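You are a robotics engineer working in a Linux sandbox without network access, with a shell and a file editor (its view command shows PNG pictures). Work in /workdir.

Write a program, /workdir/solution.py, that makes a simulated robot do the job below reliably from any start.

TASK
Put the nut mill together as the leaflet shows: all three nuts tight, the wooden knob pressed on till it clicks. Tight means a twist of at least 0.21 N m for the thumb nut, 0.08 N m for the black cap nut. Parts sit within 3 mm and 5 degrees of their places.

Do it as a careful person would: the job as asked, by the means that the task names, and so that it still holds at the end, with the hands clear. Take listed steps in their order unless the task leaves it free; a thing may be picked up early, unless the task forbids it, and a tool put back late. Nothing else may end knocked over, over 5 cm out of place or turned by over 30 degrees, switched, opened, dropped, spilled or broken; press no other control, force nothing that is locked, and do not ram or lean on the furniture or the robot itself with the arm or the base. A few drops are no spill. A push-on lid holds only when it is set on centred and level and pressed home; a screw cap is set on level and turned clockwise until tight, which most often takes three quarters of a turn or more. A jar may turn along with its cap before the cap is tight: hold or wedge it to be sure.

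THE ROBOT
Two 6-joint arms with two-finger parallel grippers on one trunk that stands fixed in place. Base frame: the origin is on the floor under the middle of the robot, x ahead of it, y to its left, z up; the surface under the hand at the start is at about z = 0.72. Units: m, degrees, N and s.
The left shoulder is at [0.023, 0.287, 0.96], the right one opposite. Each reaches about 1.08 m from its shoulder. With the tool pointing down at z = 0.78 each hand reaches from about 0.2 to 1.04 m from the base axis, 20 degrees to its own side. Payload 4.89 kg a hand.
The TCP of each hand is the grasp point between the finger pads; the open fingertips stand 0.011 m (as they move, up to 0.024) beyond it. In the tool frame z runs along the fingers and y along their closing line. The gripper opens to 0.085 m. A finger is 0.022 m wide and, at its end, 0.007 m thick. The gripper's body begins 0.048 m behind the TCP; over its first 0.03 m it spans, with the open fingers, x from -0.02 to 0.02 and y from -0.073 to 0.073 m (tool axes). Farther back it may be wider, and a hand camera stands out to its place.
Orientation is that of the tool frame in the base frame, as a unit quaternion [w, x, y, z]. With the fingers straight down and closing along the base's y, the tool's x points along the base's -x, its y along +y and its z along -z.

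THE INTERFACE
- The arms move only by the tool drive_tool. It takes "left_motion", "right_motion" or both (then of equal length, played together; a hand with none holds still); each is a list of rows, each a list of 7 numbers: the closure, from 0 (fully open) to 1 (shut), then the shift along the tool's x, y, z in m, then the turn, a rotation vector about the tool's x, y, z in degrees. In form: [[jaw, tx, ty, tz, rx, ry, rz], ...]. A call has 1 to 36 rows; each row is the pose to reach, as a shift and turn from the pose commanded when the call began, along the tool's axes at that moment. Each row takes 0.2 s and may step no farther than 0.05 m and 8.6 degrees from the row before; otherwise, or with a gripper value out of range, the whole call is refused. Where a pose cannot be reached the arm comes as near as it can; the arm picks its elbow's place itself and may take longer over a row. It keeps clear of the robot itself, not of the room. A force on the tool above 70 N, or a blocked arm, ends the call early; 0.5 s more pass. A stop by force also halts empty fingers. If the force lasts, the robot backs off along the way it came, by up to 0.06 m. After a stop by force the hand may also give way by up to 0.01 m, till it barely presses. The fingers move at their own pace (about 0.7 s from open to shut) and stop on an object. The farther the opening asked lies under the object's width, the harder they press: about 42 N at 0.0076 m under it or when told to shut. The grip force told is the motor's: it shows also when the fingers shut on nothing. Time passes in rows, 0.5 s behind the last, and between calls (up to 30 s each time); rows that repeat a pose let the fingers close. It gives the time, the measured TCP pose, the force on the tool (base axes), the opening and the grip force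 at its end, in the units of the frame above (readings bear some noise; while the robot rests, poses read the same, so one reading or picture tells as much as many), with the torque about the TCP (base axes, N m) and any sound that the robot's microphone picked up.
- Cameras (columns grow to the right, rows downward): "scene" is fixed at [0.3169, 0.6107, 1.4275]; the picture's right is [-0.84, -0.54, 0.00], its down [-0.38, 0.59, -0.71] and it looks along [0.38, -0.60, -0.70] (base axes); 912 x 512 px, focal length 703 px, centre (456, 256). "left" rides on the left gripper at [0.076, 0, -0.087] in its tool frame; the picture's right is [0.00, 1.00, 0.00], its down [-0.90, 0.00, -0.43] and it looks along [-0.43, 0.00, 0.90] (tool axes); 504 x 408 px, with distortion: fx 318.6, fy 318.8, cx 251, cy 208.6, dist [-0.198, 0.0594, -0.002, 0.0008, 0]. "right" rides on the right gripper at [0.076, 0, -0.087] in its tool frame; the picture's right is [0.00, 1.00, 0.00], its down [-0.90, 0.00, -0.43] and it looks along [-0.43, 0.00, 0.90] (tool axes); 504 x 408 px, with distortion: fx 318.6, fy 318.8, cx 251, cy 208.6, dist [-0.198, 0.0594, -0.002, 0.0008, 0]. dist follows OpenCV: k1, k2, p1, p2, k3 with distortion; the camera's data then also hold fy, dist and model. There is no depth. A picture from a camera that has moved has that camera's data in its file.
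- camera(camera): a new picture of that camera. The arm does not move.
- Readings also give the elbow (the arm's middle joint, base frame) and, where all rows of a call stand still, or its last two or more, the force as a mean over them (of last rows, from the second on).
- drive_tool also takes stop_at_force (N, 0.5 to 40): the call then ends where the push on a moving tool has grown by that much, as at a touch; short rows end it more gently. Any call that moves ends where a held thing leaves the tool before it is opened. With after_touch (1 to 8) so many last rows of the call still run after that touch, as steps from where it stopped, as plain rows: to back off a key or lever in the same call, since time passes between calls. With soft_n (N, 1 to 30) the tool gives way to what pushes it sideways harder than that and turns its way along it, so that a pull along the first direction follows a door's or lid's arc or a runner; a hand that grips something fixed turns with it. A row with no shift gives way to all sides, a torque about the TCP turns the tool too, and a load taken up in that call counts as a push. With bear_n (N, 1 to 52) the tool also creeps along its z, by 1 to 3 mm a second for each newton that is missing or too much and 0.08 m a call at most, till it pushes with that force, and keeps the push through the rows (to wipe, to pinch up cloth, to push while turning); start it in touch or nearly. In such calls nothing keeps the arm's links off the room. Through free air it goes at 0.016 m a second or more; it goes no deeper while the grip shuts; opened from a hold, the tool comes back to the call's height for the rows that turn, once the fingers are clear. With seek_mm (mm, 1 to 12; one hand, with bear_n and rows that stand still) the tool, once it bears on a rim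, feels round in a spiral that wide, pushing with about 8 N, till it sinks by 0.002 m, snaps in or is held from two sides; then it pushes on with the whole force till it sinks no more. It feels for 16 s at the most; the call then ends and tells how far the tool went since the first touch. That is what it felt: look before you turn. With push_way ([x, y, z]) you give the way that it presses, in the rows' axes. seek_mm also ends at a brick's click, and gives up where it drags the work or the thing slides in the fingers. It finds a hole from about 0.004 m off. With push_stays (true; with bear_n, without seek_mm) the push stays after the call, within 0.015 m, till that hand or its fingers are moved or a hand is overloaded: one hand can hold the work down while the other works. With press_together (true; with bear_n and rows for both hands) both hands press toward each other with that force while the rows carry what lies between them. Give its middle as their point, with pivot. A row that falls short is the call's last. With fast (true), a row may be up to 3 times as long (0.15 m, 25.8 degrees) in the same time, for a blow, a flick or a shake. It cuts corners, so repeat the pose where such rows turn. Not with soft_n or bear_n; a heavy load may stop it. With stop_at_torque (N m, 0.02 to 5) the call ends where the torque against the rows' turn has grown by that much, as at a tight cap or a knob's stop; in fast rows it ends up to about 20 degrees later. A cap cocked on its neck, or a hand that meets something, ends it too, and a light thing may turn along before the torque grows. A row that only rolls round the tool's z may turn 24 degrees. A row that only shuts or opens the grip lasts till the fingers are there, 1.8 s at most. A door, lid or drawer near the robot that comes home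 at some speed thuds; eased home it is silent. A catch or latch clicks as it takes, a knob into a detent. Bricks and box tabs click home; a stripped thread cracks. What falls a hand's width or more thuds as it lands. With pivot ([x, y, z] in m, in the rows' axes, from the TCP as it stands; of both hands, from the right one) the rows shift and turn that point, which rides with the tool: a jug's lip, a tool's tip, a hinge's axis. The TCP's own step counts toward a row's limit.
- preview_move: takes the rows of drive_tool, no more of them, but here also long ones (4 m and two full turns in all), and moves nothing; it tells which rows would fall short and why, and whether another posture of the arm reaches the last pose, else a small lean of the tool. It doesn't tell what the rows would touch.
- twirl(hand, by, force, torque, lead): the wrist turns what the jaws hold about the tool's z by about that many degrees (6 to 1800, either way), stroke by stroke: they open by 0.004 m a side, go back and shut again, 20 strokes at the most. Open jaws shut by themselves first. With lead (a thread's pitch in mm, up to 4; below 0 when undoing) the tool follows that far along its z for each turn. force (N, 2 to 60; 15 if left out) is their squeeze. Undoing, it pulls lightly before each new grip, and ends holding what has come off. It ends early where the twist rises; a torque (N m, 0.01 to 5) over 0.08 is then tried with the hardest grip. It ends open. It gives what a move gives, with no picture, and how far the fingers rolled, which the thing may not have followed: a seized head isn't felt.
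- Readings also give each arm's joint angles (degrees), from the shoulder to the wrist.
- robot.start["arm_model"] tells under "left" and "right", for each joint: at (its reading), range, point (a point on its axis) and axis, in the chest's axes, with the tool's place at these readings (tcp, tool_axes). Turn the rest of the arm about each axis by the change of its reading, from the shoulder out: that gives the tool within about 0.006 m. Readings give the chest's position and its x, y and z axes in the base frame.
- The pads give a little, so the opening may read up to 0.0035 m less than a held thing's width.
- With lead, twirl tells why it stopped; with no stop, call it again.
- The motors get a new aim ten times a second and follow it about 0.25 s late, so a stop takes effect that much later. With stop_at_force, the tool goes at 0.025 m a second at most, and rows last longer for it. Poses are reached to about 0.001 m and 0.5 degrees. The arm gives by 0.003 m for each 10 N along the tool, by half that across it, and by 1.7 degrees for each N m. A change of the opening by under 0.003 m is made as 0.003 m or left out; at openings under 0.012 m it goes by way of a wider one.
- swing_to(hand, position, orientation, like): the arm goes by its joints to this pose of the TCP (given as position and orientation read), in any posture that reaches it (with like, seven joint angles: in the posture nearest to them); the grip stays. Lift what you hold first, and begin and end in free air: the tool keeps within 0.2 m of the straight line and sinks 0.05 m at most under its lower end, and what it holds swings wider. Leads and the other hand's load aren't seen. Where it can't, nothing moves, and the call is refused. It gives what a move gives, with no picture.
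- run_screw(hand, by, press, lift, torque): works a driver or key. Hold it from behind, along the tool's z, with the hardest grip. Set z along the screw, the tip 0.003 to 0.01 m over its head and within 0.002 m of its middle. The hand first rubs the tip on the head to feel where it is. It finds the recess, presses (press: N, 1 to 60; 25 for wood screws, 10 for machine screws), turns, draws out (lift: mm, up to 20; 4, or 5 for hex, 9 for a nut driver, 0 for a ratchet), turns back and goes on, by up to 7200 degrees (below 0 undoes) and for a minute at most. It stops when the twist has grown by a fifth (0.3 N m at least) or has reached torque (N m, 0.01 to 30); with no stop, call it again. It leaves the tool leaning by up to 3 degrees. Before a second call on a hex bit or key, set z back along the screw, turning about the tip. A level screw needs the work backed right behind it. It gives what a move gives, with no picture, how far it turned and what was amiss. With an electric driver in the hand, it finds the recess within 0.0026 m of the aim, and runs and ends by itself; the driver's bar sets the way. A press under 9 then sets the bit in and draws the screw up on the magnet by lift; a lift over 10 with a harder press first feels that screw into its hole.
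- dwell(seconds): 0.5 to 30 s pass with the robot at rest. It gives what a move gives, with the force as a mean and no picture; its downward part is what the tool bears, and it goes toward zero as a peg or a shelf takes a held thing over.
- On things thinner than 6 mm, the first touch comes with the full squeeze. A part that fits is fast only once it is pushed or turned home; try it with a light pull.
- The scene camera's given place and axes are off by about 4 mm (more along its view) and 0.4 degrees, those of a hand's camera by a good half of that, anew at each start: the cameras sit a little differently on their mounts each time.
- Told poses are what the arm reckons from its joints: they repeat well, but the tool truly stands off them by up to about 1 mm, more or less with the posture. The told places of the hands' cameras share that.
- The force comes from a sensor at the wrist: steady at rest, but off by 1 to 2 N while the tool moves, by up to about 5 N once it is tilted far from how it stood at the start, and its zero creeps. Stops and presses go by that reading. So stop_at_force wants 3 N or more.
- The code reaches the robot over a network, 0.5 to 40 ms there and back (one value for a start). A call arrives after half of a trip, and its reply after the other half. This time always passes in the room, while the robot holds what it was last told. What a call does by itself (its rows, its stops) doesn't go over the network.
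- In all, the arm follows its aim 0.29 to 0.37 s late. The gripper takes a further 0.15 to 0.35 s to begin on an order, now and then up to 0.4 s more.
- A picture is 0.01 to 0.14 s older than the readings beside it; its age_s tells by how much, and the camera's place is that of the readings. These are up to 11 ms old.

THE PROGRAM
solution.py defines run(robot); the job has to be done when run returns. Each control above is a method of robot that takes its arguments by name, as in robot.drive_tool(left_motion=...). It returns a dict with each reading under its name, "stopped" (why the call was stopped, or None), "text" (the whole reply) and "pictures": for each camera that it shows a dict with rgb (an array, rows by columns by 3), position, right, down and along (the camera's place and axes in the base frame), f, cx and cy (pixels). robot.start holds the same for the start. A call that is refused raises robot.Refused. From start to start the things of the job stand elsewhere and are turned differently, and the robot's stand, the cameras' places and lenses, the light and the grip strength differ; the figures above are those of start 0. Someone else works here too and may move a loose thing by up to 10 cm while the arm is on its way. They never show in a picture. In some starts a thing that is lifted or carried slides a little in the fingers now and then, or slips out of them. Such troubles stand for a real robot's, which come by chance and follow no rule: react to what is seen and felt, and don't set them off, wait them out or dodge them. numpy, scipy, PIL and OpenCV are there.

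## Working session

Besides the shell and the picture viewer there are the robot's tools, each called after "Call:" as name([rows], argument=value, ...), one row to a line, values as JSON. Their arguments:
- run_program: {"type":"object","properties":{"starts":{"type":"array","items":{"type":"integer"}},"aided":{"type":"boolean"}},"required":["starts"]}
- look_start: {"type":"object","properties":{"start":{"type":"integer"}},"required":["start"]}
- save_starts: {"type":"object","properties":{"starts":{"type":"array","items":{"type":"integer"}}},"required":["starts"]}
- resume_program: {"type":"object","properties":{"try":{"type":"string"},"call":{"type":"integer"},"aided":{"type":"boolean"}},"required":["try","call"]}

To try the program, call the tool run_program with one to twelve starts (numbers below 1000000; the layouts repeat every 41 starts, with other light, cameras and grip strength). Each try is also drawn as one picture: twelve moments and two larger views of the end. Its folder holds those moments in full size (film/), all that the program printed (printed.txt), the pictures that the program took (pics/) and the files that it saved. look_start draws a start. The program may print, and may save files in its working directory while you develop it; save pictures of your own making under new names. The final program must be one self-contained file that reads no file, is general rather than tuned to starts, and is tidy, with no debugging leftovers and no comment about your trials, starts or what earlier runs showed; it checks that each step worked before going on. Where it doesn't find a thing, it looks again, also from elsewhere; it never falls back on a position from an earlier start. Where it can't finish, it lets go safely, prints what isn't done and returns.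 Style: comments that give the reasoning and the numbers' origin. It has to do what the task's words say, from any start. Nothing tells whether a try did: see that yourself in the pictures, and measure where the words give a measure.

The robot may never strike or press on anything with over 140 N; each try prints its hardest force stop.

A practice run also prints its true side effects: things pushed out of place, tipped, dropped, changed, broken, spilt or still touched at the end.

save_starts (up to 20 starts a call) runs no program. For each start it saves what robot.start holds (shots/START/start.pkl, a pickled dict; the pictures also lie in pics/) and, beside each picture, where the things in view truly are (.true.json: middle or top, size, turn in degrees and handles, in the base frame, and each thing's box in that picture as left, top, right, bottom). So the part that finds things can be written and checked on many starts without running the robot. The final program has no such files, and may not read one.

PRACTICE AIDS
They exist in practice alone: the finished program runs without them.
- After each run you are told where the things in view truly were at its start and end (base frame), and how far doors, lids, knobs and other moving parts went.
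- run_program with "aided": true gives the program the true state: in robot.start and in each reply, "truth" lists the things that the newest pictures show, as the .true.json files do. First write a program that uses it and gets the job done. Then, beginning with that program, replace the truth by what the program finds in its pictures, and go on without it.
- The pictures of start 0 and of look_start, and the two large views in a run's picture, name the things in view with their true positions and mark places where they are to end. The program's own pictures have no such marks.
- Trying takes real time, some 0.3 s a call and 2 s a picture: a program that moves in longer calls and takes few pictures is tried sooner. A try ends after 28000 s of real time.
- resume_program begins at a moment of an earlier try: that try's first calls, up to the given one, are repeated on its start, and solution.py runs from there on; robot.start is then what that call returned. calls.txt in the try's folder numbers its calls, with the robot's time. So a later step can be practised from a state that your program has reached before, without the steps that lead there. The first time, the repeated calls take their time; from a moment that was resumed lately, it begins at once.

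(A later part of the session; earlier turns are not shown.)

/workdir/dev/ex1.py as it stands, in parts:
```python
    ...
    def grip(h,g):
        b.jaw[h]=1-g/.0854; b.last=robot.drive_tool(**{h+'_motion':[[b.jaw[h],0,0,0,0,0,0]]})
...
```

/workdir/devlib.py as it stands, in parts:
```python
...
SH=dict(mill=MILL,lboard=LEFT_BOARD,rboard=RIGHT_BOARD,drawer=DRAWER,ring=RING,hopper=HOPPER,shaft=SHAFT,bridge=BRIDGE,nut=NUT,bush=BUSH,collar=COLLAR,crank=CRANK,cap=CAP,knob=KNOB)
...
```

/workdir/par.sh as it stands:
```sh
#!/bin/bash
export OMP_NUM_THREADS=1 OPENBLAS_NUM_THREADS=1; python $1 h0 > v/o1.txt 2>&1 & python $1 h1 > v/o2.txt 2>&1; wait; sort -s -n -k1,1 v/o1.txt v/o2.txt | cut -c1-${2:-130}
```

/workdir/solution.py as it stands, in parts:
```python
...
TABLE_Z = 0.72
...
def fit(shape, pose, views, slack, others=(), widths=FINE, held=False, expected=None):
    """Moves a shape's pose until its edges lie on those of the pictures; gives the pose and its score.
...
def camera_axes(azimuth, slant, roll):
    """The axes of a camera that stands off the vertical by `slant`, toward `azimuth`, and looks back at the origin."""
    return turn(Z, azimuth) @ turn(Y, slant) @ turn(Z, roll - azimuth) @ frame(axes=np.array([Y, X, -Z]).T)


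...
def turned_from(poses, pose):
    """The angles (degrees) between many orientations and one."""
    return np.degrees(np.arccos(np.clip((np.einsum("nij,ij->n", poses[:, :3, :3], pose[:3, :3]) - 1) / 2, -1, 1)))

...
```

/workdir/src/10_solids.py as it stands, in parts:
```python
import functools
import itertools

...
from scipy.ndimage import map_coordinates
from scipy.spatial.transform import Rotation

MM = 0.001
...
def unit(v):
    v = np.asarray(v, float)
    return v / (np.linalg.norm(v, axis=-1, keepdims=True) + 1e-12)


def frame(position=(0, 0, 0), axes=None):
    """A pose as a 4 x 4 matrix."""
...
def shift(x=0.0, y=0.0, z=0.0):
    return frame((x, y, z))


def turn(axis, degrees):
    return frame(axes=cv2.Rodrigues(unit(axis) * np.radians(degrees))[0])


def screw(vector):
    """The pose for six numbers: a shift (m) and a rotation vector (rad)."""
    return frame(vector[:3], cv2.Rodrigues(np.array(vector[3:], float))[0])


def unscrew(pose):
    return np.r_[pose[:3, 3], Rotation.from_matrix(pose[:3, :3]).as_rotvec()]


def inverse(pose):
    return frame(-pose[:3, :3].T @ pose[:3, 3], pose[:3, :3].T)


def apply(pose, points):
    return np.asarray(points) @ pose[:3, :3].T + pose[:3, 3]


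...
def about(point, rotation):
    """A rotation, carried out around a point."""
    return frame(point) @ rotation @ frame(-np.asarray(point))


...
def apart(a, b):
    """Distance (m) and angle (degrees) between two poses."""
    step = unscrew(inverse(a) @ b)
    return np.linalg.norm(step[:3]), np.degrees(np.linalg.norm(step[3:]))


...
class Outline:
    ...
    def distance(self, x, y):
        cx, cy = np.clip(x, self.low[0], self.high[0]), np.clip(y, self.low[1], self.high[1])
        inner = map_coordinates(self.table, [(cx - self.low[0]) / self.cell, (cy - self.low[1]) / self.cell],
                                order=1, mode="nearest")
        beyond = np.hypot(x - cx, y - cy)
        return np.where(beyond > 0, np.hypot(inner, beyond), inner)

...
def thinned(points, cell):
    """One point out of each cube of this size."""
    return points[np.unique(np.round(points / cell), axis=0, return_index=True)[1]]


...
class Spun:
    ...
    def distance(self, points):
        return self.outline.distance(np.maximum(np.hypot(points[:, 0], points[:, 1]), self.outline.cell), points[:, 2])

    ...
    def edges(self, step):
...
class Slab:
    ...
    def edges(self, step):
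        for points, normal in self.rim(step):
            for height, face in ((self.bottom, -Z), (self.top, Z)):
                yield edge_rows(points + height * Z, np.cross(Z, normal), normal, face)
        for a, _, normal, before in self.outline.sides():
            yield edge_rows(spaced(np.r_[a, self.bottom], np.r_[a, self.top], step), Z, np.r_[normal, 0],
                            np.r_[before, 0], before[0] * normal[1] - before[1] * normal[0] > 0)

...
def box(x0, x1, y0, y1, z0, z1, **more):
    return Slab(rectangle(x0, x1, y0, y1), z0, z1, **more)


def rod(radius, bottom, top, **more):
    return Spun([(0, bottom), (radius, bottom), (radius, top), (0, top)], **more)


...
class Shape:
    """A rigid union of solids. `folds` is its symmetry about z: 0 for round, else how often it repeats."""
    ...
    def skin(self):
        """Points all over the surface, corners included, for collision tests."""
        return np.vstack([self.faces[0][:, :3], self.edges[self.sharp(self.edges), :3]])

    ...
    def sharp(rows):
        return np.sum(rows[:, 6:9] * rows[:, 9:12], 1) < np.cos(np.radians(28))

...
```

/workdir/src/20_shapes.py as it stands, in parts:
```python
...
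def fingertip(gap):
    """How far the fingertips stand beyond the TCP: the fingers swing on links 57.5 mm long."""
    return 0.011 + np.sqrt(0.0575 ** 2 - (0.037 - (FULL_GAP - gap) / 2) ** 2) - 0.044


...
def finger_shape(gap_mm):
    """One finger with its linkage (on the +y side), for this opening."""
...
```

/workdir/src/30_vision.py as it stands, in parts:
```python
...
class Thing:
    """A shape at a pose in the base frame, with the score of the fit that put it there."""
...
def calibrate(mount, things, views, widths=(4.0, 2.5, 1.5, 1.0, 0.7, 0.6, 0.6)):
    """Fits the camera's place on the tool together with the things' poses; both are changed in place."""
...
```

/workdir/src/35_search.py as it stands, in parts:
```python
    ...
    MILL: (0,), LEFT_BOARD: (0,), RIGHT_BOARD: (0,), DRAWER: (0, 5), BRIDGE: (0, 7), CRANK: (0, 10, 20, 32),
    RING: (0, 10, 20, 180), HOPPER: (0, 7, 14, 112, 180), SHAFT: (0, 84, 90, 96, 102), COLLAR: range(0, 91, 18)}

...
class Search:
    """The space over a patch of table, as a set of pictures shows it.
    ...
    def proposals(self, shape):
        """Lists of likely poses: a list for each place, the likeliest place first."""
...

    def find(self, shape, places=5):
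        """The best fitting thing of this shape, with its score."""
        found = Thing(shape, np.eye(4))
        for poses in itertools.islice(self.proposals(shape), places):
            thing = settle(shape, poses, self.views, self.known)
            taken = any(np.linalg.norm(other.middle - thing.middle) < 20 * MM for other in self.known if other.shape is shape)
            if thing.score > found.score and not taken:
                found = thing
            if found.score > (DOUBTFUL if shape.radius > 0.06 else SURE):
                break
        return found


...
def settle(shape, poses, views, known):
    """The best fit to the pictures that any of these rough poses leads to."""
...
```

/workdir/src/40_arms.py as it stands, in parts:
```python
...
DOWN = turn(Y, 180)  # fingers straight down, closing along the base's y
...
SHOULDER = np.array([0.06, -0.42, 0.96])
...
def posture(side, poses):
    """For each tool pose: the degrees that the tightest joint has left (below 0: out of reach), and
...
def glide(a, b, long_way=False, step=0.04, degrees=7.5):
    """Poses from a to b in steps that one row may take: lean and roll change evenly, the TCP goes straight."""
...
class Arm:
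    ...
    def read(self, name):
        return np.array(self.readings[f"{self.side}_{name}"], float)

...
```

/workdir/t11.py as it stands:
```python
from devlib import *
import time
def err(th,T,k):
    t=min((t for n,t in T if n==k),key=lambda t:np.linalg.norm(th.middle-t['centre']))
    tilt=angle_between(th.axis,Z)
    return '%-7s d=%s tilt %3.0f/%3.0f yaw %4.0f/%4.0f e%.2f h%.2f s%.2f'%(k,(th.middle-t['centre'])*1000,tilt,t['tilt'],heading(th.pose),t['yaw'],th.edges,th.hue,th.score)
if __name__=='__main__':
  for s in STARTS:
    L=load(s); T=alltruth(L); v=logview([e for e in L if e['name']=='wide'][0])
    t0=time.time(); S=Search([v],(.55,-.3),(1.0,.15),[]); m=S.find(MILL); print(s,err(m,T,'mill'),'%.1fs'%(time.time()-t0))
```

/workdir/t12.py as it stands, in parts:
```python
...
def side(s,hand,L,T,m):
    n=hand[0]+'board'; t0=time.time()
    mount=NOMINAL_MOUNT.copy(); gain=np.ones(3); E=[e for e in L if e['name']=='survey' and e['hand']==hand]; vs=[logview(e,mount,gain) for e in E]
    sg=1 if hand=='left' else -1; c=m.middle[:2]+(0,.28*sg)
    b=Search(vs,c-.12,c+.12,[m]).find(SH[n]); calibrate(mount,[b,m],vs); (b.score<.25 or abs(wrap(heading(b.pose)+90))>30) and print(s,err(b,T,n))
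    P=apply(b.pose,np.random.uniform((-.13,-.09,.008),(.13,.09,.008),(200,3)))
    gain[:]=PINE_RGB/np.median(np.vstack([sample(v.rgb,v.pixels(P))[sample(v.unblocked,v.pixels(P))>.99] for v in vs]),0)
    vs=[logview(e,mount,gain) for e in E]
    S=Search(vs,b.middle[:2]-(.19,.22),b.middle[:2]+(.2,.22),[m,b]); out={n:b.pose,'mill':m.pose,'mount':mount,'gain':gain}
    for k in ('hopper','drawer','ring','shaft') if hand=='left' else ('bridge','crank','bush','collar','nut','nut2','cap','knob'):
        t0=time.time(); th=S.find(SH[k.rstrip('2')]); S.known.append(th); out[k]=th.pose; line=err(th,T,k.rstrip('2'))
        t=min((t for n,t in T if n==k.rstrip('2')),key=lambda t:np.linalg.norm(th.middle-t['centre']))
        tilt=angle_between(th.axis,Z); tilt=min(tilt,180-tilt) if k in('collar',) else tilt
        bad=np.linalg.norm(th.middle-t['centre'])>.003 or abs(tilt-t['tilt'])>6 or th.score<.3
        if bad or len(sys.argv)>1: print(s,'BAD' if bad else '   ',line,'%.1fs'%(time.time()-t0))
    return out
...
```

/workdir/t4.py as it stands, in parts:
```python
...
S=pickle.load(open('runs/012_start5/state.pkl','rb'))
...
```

View /workdir/v/a.png

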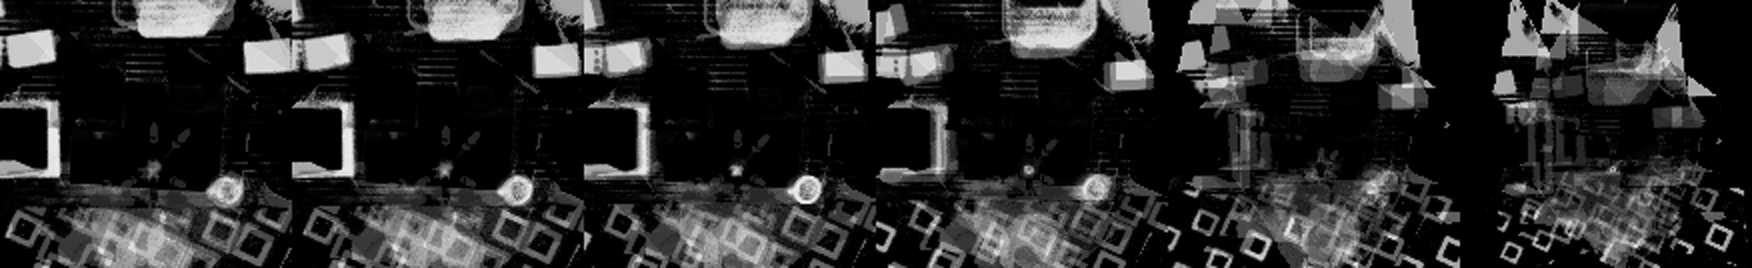

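```bash
cd /workdir
python - <<'E'
s=open('src/35_search.py').read()
s=s.replace("SHAFT: (0, 84, 90, 96, 102)","SHAFT: (84, 90, 96, 102)")
s=s.replace('''    def find(self, shape, places=5):
        """The best fitting thing of this shape, with its score."""
        found = Thing(shape, np.eye(4))
        for poses in itertools.islice(self.proposals(shape), places):''','''    def find(self, shape, hints=(), places=5):
        """The best fitting thing of this shape, with its score. `hints` are poses worth trying first."""
        found = Thing(shape, np.eye(4))
        for poses in itertools.chain(([hint] for hint in hints), itertools.islice(self.proposals(shape), places)):''')
open('src/35_search.py','w').write(s)
s=open('t12.py').read()
s=s.replace("th=S.find(SH[k.rstrip('2')])","th=S.find(SH[k.rstrip('2')],[b.pose@shift(-.016,-.0663,.008)]*(k=='shaft'))")
s=s.replace("calibrate(mount,[b,m],vs);","calibrate(mount,[b,m],vs); face(b,vs,[m]);")
open('t12.py','w').write(s)
s=open('src/35_search.py').read()
s+='''

def face(thing, views, others):
    """Turns a thing by half a turn if that suits the pictures better: its outline is the same both ways."""
    fits = [fit(thing.shape, thing.pose @ turn(Z, half), views, [0.01] * 6, others, (0.6,)) for half in (0, 180)]
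    thing.pose, thing.score = max(fits, key=lambda pair: pair[1])
'''
open('src/35_search.py','w').write(s)
E
cat > src/50_room.py <<'E'


# ---------------------------------------------------------------- keeping clear of things

@functools.cache
def hand_balls(gap_mm):
    """The gripper with its camera as balls (x, y, z, radius) in the tool's frame; the pads are bare points."""
    finger = finger_shape(gap_mm)
    rims = finger.edges[finger.sharp(finger.edges), :3]
    from_tip = fingertip(gap_mm * MM) - finger.skin[:, 2], fingertip(gap_mm * MM) - rims[:, 2]
    pads = np.vstack([rims[from_tip[1] < 30 * MM], thinned(finger.skin[from_tip[0] < 30 * MM], 7 * MM)])
    links = thinned(finger.skin[from_tip[0] >= 30 * MM], 12 * MM)
    side = np.vstack([np.c_[pads, np.zeros(len(pads))], np.c_[links, np.full(len(links), 3 * MM)]])
    body = [(0, 0, z, 45) for z in range(-130, -300, -25)] + [(81, 0, -99, 31), (53, 0, -112, 24), (-43, 0, -102, 28)]
    return np.vstack([side, side * (1, -1, 1, 1), np.array(body) * MM])


def placed(poses, balls):
    """Balls at one pose, or at each of many."""
    centres = balls[:, :3] @ np.swapaxes(poses[..., :3, :3], -1, -2) + poses[..., None, :3, 3]
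    return np.concatenate([centres, np.broadcast_to(balls[:, 3:], centres.shape[:-1] + (1,))], -1)


def skin_balls(thing):
    return np.c_[apply(thing.pose, thing.shape.sparse_skin), np.zeros(len(thing.shape.sparse_skin))]


def arm_balls(side, poses, gap, load=None):
    """What the hand holds, the hand, the wrist and the forearm as balls in the base frame."""
    own = hand_balls(round(gap / MM))
    links = posture(side, poses)[1].reshape(np.shape(poses)[:-2] + (-1, 3))
    return np.concatenate([placed(poses, np.vstack([skin_balls(load), own]) if load else own),
                           np.concatenate([links, np.full(links.shape[:-1] + (1,), 0.062)], -1)], -2)


def clearance(balls, things, enough=0.02, table=TABLE_Z):
    """The least distance of each set of balls from the table and the things; more than `enough` isn't told apart."""
    flat = balls.reshape(-1, 4)
    gaps = np.minimum(enough, flat[:, 2] - flat[:, 3] - table)
    for thing in things:
        low, high = thing.shape.bounds
        corners = apply(thing.pose, list(itertools.product(*zip(low, high))))
        near = np.flatnonzero(flat[:, 2] - flat[:, 3] < corners[:, 2].max() + enough)
        for k in (0, 1):
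            reach = flat[near, 3] + enough
            near = near[(flat[near, k] + reach > corners[:, k].min()) & (flat[near, k] - reach < corners[:, k].max())]
        if len(near):
            gaps[near] = np.minimum(gaps[near], thing.distance(flat[near, :3]) - flat[near, 3])
    return gaps.reshape(balls.shape[:-1]).min(-1)


def gap_between(balls, others):
    """Roughly how far two arms' balls stay apart; the many small ones are thinned out."""
    ours, theirs = (np.concatenate([b[..., :-18:12, :], b[..., -18:, :]], -2).reshape(-1, 4) for b in (balls, others))
    return np.min(cdist(ours[:, :3], theirs[:, :3]) - ours[:, 3:] - theirs[:, 3])


TRAVEL_HEIGHT = TABLE_Z + 0.075  # over any loose part, even one that someone has moved


def route(side, start, goal, gap, load, things, other):
    """The rows of the lowest way (up, across, down) that is in reach and clear of everything, or None.

    other: the balls of the other arm."""
    home = SHOULDER * (1, -1 if side == "left" else 1, 1)
    ends = np.array([start, goal])
    tight = clearance(arm_balls(side, ends, gap, load), things)

    def raised(pose, height, inward):
        pull = unit((home - pose[:3, 3]) * (1, 1, 0)) * inward
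        return shift(pull[0], pull[1], max(0, height - pose[2, 3])) @ pose

    def clear(rows):
        # 15 mm cover the corners that the lagging arm cuts; near its ends the way may be as tight as they are.
        poses = np.array(rows + [a @ screw(unscrew(inverse(a) @ b) / 2) for a, b in zip([start] + rows, rows)])
        away = np.array([np.linalg.norm(poses[:, :2, 3] - end[:2, 3], axis=1) + MM * turned_from(poses, end) for end in ends])
        room = np.minimum(15 * MM, np.min(tight[:, None] - 1.5 * MM + 0.5 * away, axis=0))
        balls = arm_balls(side, poses, gap, load)
        return (np.all(clearance(balls, things) >= room) and gap_between(balls, other) > 10 * MM
                and np.all(balls[away.min(0) > 0.04, :, 2] > TRAVEL_HEIGHT))

    for inward, height in itertools.product((0, 0.04, 0.1), np.arange(min(start[2, 3], goal[2, 3]), 1.12, 0.025)):
        corners = [raised(start, height, inward), raised(goal, height, inward)]
        for long_way in (False, True):
            up, across, down = glide(start, corners[0]), glide(*corners, long_way), glide(corners[1], goal)
            if posture(side, up + across + down)[0].min() > 0:
                if clear(up + across + down):
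                    # A corner is held for one more row, so that the arm catches up before it turns off.
                    return up + up[-1:] * (len(up) > 1) + across + across[-1:] * (len(down) > 1) + down
                break
    return None


def turned_from(poses, pose):
    """The angles (degrees) between many orientations and one."""
    return np.degrees(np.arccos(np.clip((np.einsum("...ij,ij->...", poses[..., :3, :3], pose[:3, :3]) - 1) / 2, -1, 1)))


def leaning(tools):
    """How far (degrees) tool poses lean from pointing straight down."""
    return np.degrees(np.arccos(np.clip(-tools[..., 2, 2], -1, 1)))


def camera_axes(azimuth, slant, roll):
    """The axes of a camera that stands off the vertical by `slant`, toward `azimuth`, and looks back at the origin."""
    return turn(Z, azimuth) @ turn(Y, slant) @ turn(Z, roll - azimuth) @ frame(axes=np.array([Y, X, -Z]).T)


VIEW_AXES = np.array([camera_axes(azimuth, slant, roll) for slant in (0, 14, 27, 40)
                      for azimuth in range(0, 360, 30 if slant else 360) for roll in range(0, 360, 20)])


def viewpoints(arm, target, distance):
    """All tool poses in reach from which the camera looks at the target, with the camera's pose for each."""
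    cameras = VIEW_AXES.copy()
    cameras[:, :3, 3] = target - distance * cameras[:, :3, 2]
    tools = cameras @ inverse(arm.mount)
    usable = (posture(arm.side, tools)[0] > 8) & (leaning(tools) < 55)
    return tools[usable], cameras[usable]
E
sed -i 's/^from scipy.spatial.transform import Rotation/from scipy.spatial.distance import cdist\nfrom scipy.spatial.transform import Rotation/; s/^import itertools/import heapq\nimport itertools/; s/^import functools/import collections\nimport functools/' src/10_solids.py
cat > src/60_grips.py <<'E'


# ---------------------------------------------------------------- choosing a grip

# Two opposite faces that the pads can press on. `at` has its y along the closing line; `patch` is the
# rectangle (x0, x1, z0, z1) that they may touch and `aims` the spots (x, z) in it to aim for, in mm.
Pinch = collections.namedtuple("Pinch", "at width patch aims cost")


def across(width, bottom, top, spin=0):
    """A pinch across a round part, where the pads touch it along a line."""
    return Pinch(turn(Z, spin), width, (0, 0, bottom, top), [(0, (bottom + top) / 2)], 0)


def end_to_end(height, radius):
    return Pinch(shift(z=height / 2 * MM) @ turn(X, 90), height, (-radius, radius, -radius, radius), [(0, 0), (0, radius / 2)], 1.5)


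SQUARE = Shape("shaft's square", [box(-4.3, 4.3, -4.3, 4.3, 0, 11), rod(3.75, 11, 24)], 2, 4)

PINCHES = {
    DRAWER: [Pinch(shift(y=-58.2 * MM), 8, (-50, 50, 10, 45), [(x, 38) for x in (-28, 0, 28)], 0)]
    + [Pinch(turn(Z, spin) @ shift(y=43 * MM), 4, (-50, 50, 10, 40), [(x, 33) for x in (-36, 0, 36)], 1) for spin in (90, -90)],
    RING: [across(58, 12, 22.3, spin) for spin in range(0, 180, 15)],
    HOPPER: [Pinch(shift(y=48.5 * MM), 4.4, (-10, 10, 42, 52), [(0, 47)], 0)],
    SHAFT: [Pinch(np.eye(4), 12, (0, 0, 42, 116), [(0, z) for z in range(60, 111, 10)], 0)],
    BRIDGE: [Pinch(np.eye(4), 32, (-68, 68, 0, 8), [(x, 4) for x in (-36, -18, 0, 18, 36)], 0)],
    NUT: [across(29.6, 4.2, 15), end_to_end(15, 7)],
    BUSH: [across(27.4, 7.4, 17.4), end_to_end(17.4, 7)],
    COLLAR: [across(24, 0, 12), end_to_end(12, 9)],
    CRANK: [Pinch(np.eye(4), 28 - max(0, x - 11) * 8 / 85, (0, 85, 0, 12), [(x, 6)], 0) for x in (12, 24, 36, 48, 60)],
    SQUARE: [Pinch(np.eye(4), 8.6, (-4, 4, 1, 11), [(0, 6)], 0)],
    CAP: [across(29.5, 0, 13), end_to_end(21, 7)],
    KNOB: [across(28.2, 21, 31), end_to_end(36.1, 7)],
}
# Where the long parts balance: the farther from there they are held, the more they twist in the grip.
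BALANCE = {SHAFT: (0, 0, 50), CRANK: (40, 0, 6)}

# The tool's pose in the part's frame, the gap when it holds, and the opening to come and go with.
Grip = collections.namedtuple("Grip", "cost pose width opening lean")


@functools.cache
def grips(shape):
    """All ways to hold a shape, the firmest first."""
    found, itself = [], [Thing(shape, np.eye(4))]
    balance = np.array(BALANCE[shape]) * MM if shape in BALANCE else shape.middle
    for pinch in PINCHES[shape]:
        x0, x1, z0, z1 = pinch.patch
        patch = np.array([(x, 0, z) for x in np.arange(x0, x1 + 0.1) for z in np.arange(z0, z1 + 0.1)]) * MM
        width, tip = pinch.width * MM, fingertip(pinch.width * MM)
        if shape.folds == 0 and x0 == x1:
            ways = [(lean, 0) for lean in range(-165, 181, 15)]
        else:
            ways = itertools.product(range(-60, 61, 15) if pinch.at[2, 2] else (0,), (0, 180))
        tools, costs, leans = [], [], []
        for (lean, flip), (x, z), aside, deep in itertools.product(ways, pinch.aims, (-6, 0, 6), (1, 3, 4.5, 6, 9, 12)):
            tool = (shift(x * MM, 0, z * MM) @ turn(Y, lean) @ turn(Z, flip) @ DOWN @ shift(-aside * MM, 0, deep * MM - tip))
            touch = apply(inverse(tool), patch)
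            touch = touch[(abs(touch[:, 0]) < 10.5 * MM) & (touch[:, 2] < tip - 0.4 * MM)]
            spread = np.linalg.norm(np.ptp(touch, axis=0)) / MM if len(touch) else 0
            if spread >= 5:
                centre = touch.mean(0)
                lever = np.linalg.norm(apply(pinch.at @ tool, centre) - balance)
                # Firm: a long contact, well up the pad and in its middle, near the point of balance.
                costs.append(pinch.cost + max(0, 11 - spread) / 4 + max(0, 6 - (tip - centre[2]) / MM) / 5
                             + (centre[0] / (10 * MM)) ** 2 + lever / 0.06 + min(abs(lean), 90) / 120)
                tools.append(pinch.at @ tool)
                leans.append(abs(lean))
        tools = np.array(tools)
        # Nothing else of the part may be in the fingers' way as they come and as they close.
        shut = clearance(placed(tools, hand_balls(round(pinch.width + 1.5))), itself, 3 * MM, -np.inf) > 0
        for spare, cost in ((12, 0), (6, 0.7)):
            opening = max(14, round(pinch.width + spare))
            free = [clearance(placed(tools @ shift(z=-back), hand_balls(opening)), itself, 3 * MM, -np.inf) > 1.5 * MM
                    for back in (0, 0.015)]
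            found += [Grip(costs[k] + cost, tools[k], width, opening * MM, leans[k]) for k in np.flatnonzero(shut & free[0] & free[1])]
    return sorted(found, key=lambda grip: grip.cost)


def alike(shape, pose):
    """All poses (of a round shape: every 15 degrees) in which the shape fills the same space."""
    if shape.folds == 0 and abs(pose[2, 2]) < 0.999:  # start with its y level, as fingers close best
        pose = pose @ turn(Z, np.degrees(np.arctan2(pose[2, 1], pose[2, 0])))
    poses = [pose @ turn(Z, spin) for spin in np.arange(0, 360, 360 / (shape.folds or 24))]
    if shape is COLLAR:
        poses += [pose @ about(shape.middle, turn(Y, 180)) for pose in poses]
    return np.array(poses)


def strain(side, tools, gaps, things):
    """For each tool pose: how awkward it is (lean, joints near their ends, little room), or infinity."""
    shape, tools = tools.shape[:-2], tools.reshape(-1, 4, 4)
    room, lean = posture(side, tools)[0], leaning(tools)
    cost = np.where((room > 4) & (lean < 63), 0.5 * (lean / 45) ** 2 + np.maximum(0, 16 - room) / 16, np.inf)
    free = np.full(len(tools), 5 * MM)
    for gap in gaps:
        live = np.flatnonzero(np.isfinite(cost) & (free > 1.2 * MM))
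        if len(live):
            free[live] = np.minimum(free[live], clearance(arm_balls(side, tools[live], gap), things, 5 * MM))
    return np.where(free > 1.2 * MM, cost + (5 * MM - free) / (6 * MM), np.inf).reshape(shape)


STANDOFF = 0.06  # from so far back along the fingers the camera sees the part beyond them

# `part` is the pose in which the part is taken, `goal` the one to bring it to.
Plan = collections.namedtuple("Plan", "cost arm grip part goal")


def plans(arms, part, goals, things, there, usable=None):
    """Ways to take the part and bring it to one of the goals, about in the order of their cost.

    goals: for each, the poses that the held part must be able to take; the last one is the goal itself.
    things, there: what is in the way at the start, and at the goal."""
    starts, queue, count = alike(part.shape, part.pose), [], itertools.count()
    choice = [grip for grip in grips(part.shape) if not usable or usable(grip)]
    for first in range(0, len(choice), 40):
        batch = sorted(choice[first:first + 40], key=lambda grip: (grip.width, grip.opening))
        for arm, ((width, opening), group) in itertools.product(
                arms, [(key, list(group)) for key, group in itertools.groupby(batch, lambda grip: (grip.width, grip.opening))]):
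            poses = np.array([grip.pose for grip in group])
            take = strain(arm.side, starts @ poses[:, None], (opening, width), things)
            take[posture(arm.side, starts @ poses[:, None] @ shift(z=-STANDOFF))[0].reshape(take.shape) < 2] = np.inf
            live = np.flatnonzero(np.isfinite(take).any(1))
            if len(live):
                ends = goals @ poses[live, None, None]
                leave = strain(arm.side, ends, (max(14 * MM, width + 8 * MM), width), there).max(2)
                for k, cost, tools in zip(live, leave, ends[:, :, -1]):
                    for start in np.argsort(take[k])[:3]:
                        roll = turned_from(tools, starts[start] @ poses[k]) + turned_from(arm.aim, starts[start] @ poses[k])
                        total = group[k].cost + take[k, start] + cost + roll / 900
                        if np.isfinite(total.min()):
                            plan = Plan(total.min(), arm, group[k], starts[start], goals[np.argmin(total)])
                            heapq.heappush(queue, (plan.cost, next(count), plan))
        while queue and (first + 40 >= len(choice) or queue[0][0] < choice[first + 40].cost + 1.0):
            yield heapq.heappop(queue)[2]
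E
cat > t17.py <<'E'
from devlib import *
import time
print(len(hand_balls(30)))
for sh in PINCHES:
    t=time.time(); g=grips(sh); print(sh.name,len(g),'%.1fs'%(time.time()-t),[(round(x.cost,2),x.lean,np.round(x.pose[:3,3]*1000).tolist()) for x in g[:2]],sorted({x.lean for x in g}))
E
OMP_NUM_THREADS=1 python t17.py
```

```text
620
drawer 2234 2.9s [(np.float64(0.84), 0, [-22.0, -58.0, 56.0]), (np.float64(0.84), 0, [22.0, -58.0, 56.0])] [0, 15, 30, 45, 60]
grinding ring 4880 1.7s [(np.float64(0.33), 0, [0.0, -0.0, 28.0]), (np.float64(0.33), 0, [0.0, -0.0, 25.0])] [0, 15, 30, 45, 60]
hopper 96 0.1s [(np.float64(0.88), 0, [-0.0, 48.0, 65.0]), (np.float64(0.88), 0, [0.0, 48.0, 65.0])] [0, 15, 30, 45]
grinding shaft 3402 1.9s [(np.float64(0.52), 45, [-13.0, 0.0, 65.0]), (np.float64(0.52), 45, [13.0, 0.0, 65.0])] [0, 15, 30, 45, 60, 75, 90, 105, 120, 135, 150]
bridge 2408 0.8s [(np.float64(0.0), 0, [0.0, -0.0, 19.0]), (np.float64(0.0), 0, [0.0, -0.0, 16.0])] [0, 15, 30, 45, 60]
thumb nut 2112 0.5s [(np.float64(0.28), 0, [-0.0, 0.0, 21.0]), (np.float64(0.28), 0, [-0.0, 0.0, 24.0])] [0, 15, 30, 45, 60, 75, 90, 105, 120, 135, 150, 165, 180]
bush 2106 0.5s [(np.float64(0.31), 0, [-0.0, 0.0, 27.0]), (np.float64(0.31), 0, [-0.0, 0.0, 24.0])] [0, 15, 30, 45, 60, 75, 90, 105, 120, 135, 150, 165, 180]
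collar 2160 0.5s [(np.float64(0.0), 0, [-0.0, 0.0, 18.0]), (np.float64(0.0), 0, [-0.0, 0.0, 21.0])] [0, 15, 30, 45, 60, 75, 90, 105, 120, 135, 150, 165, 180]
crank 2560 0.9s [(np.float64(0.03), 0, [42.0, 0.0, 18.0]), (np.float64(0.03), 0, [42.0, 0.0, 18.0])] [0, 15, 30, 45, 60]
shaft's square 624 0.1s [(np.float64(0.1), 0, [0.0, -0.0, 24.0]), (np.float64(0.1), 0, [0.0, -0.0, 18.0])] [0, 15, 30, 45, 60]
cap nut 2156 0.5s [(np.float64(0.06), 0, [-0.0, 0.0, 24.0]), (np.float64(0.07), 0, [-0.0, 0.0, 18.0])] [0, 15, 30, 45, 60, 75, 90, 105, 120, 135, 150, 165, 180]
knob 2082 0.5s [(np.float64(0.38), 0, [-0.0, 0.0, 41.0]), (np.float64(0.38), 0, [-0.0, 0.0, 38.0])] [0, 15, 30, 45, 60, 75, 90, 105, 120, 135, 150, 165, 180]
```

```bash
cd /workdir && ls && ls src dev v | head -100
```

```text
__pycache__
build.sh
colours.pkl
dev
devlib.py
meas.py
mont.py
par.sh
pics
runs
shots
solution.py
src
start0
t1.py
t10.py
t11.py
t12.py
t13.py
t14.py
t15.py
t16.py
t17.py
t2.py
t3.py
t4.py
t5.py
t6.py
t7.py
t8.py
t9.py
tr.py
v
dev:
base.py
ex1.py
ex2.py
ex3.py
ex4.py
ex5.py
ex6.py
ex7.py
ex8.py
exlib.py
olddims.py

src:
10_solids.py
20_shapes.py
30_vision.py
35_search.py
40_arms.py
50_room.py
60_grips.py

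v:
a.png
b.png
c.png
found41.pkl
found42.pkl
found43.pkl
found44.pkl
found45.pkl
found46.pkl
found47.pkl
found48.pkl
found49.pkl
found50.pkl
found51.pkl
found52.pkl
found53.pkl
found54.pkl
found55.pkl
found63.pkl
knob5.pkl
o1.txt
o2.txt
prof
```

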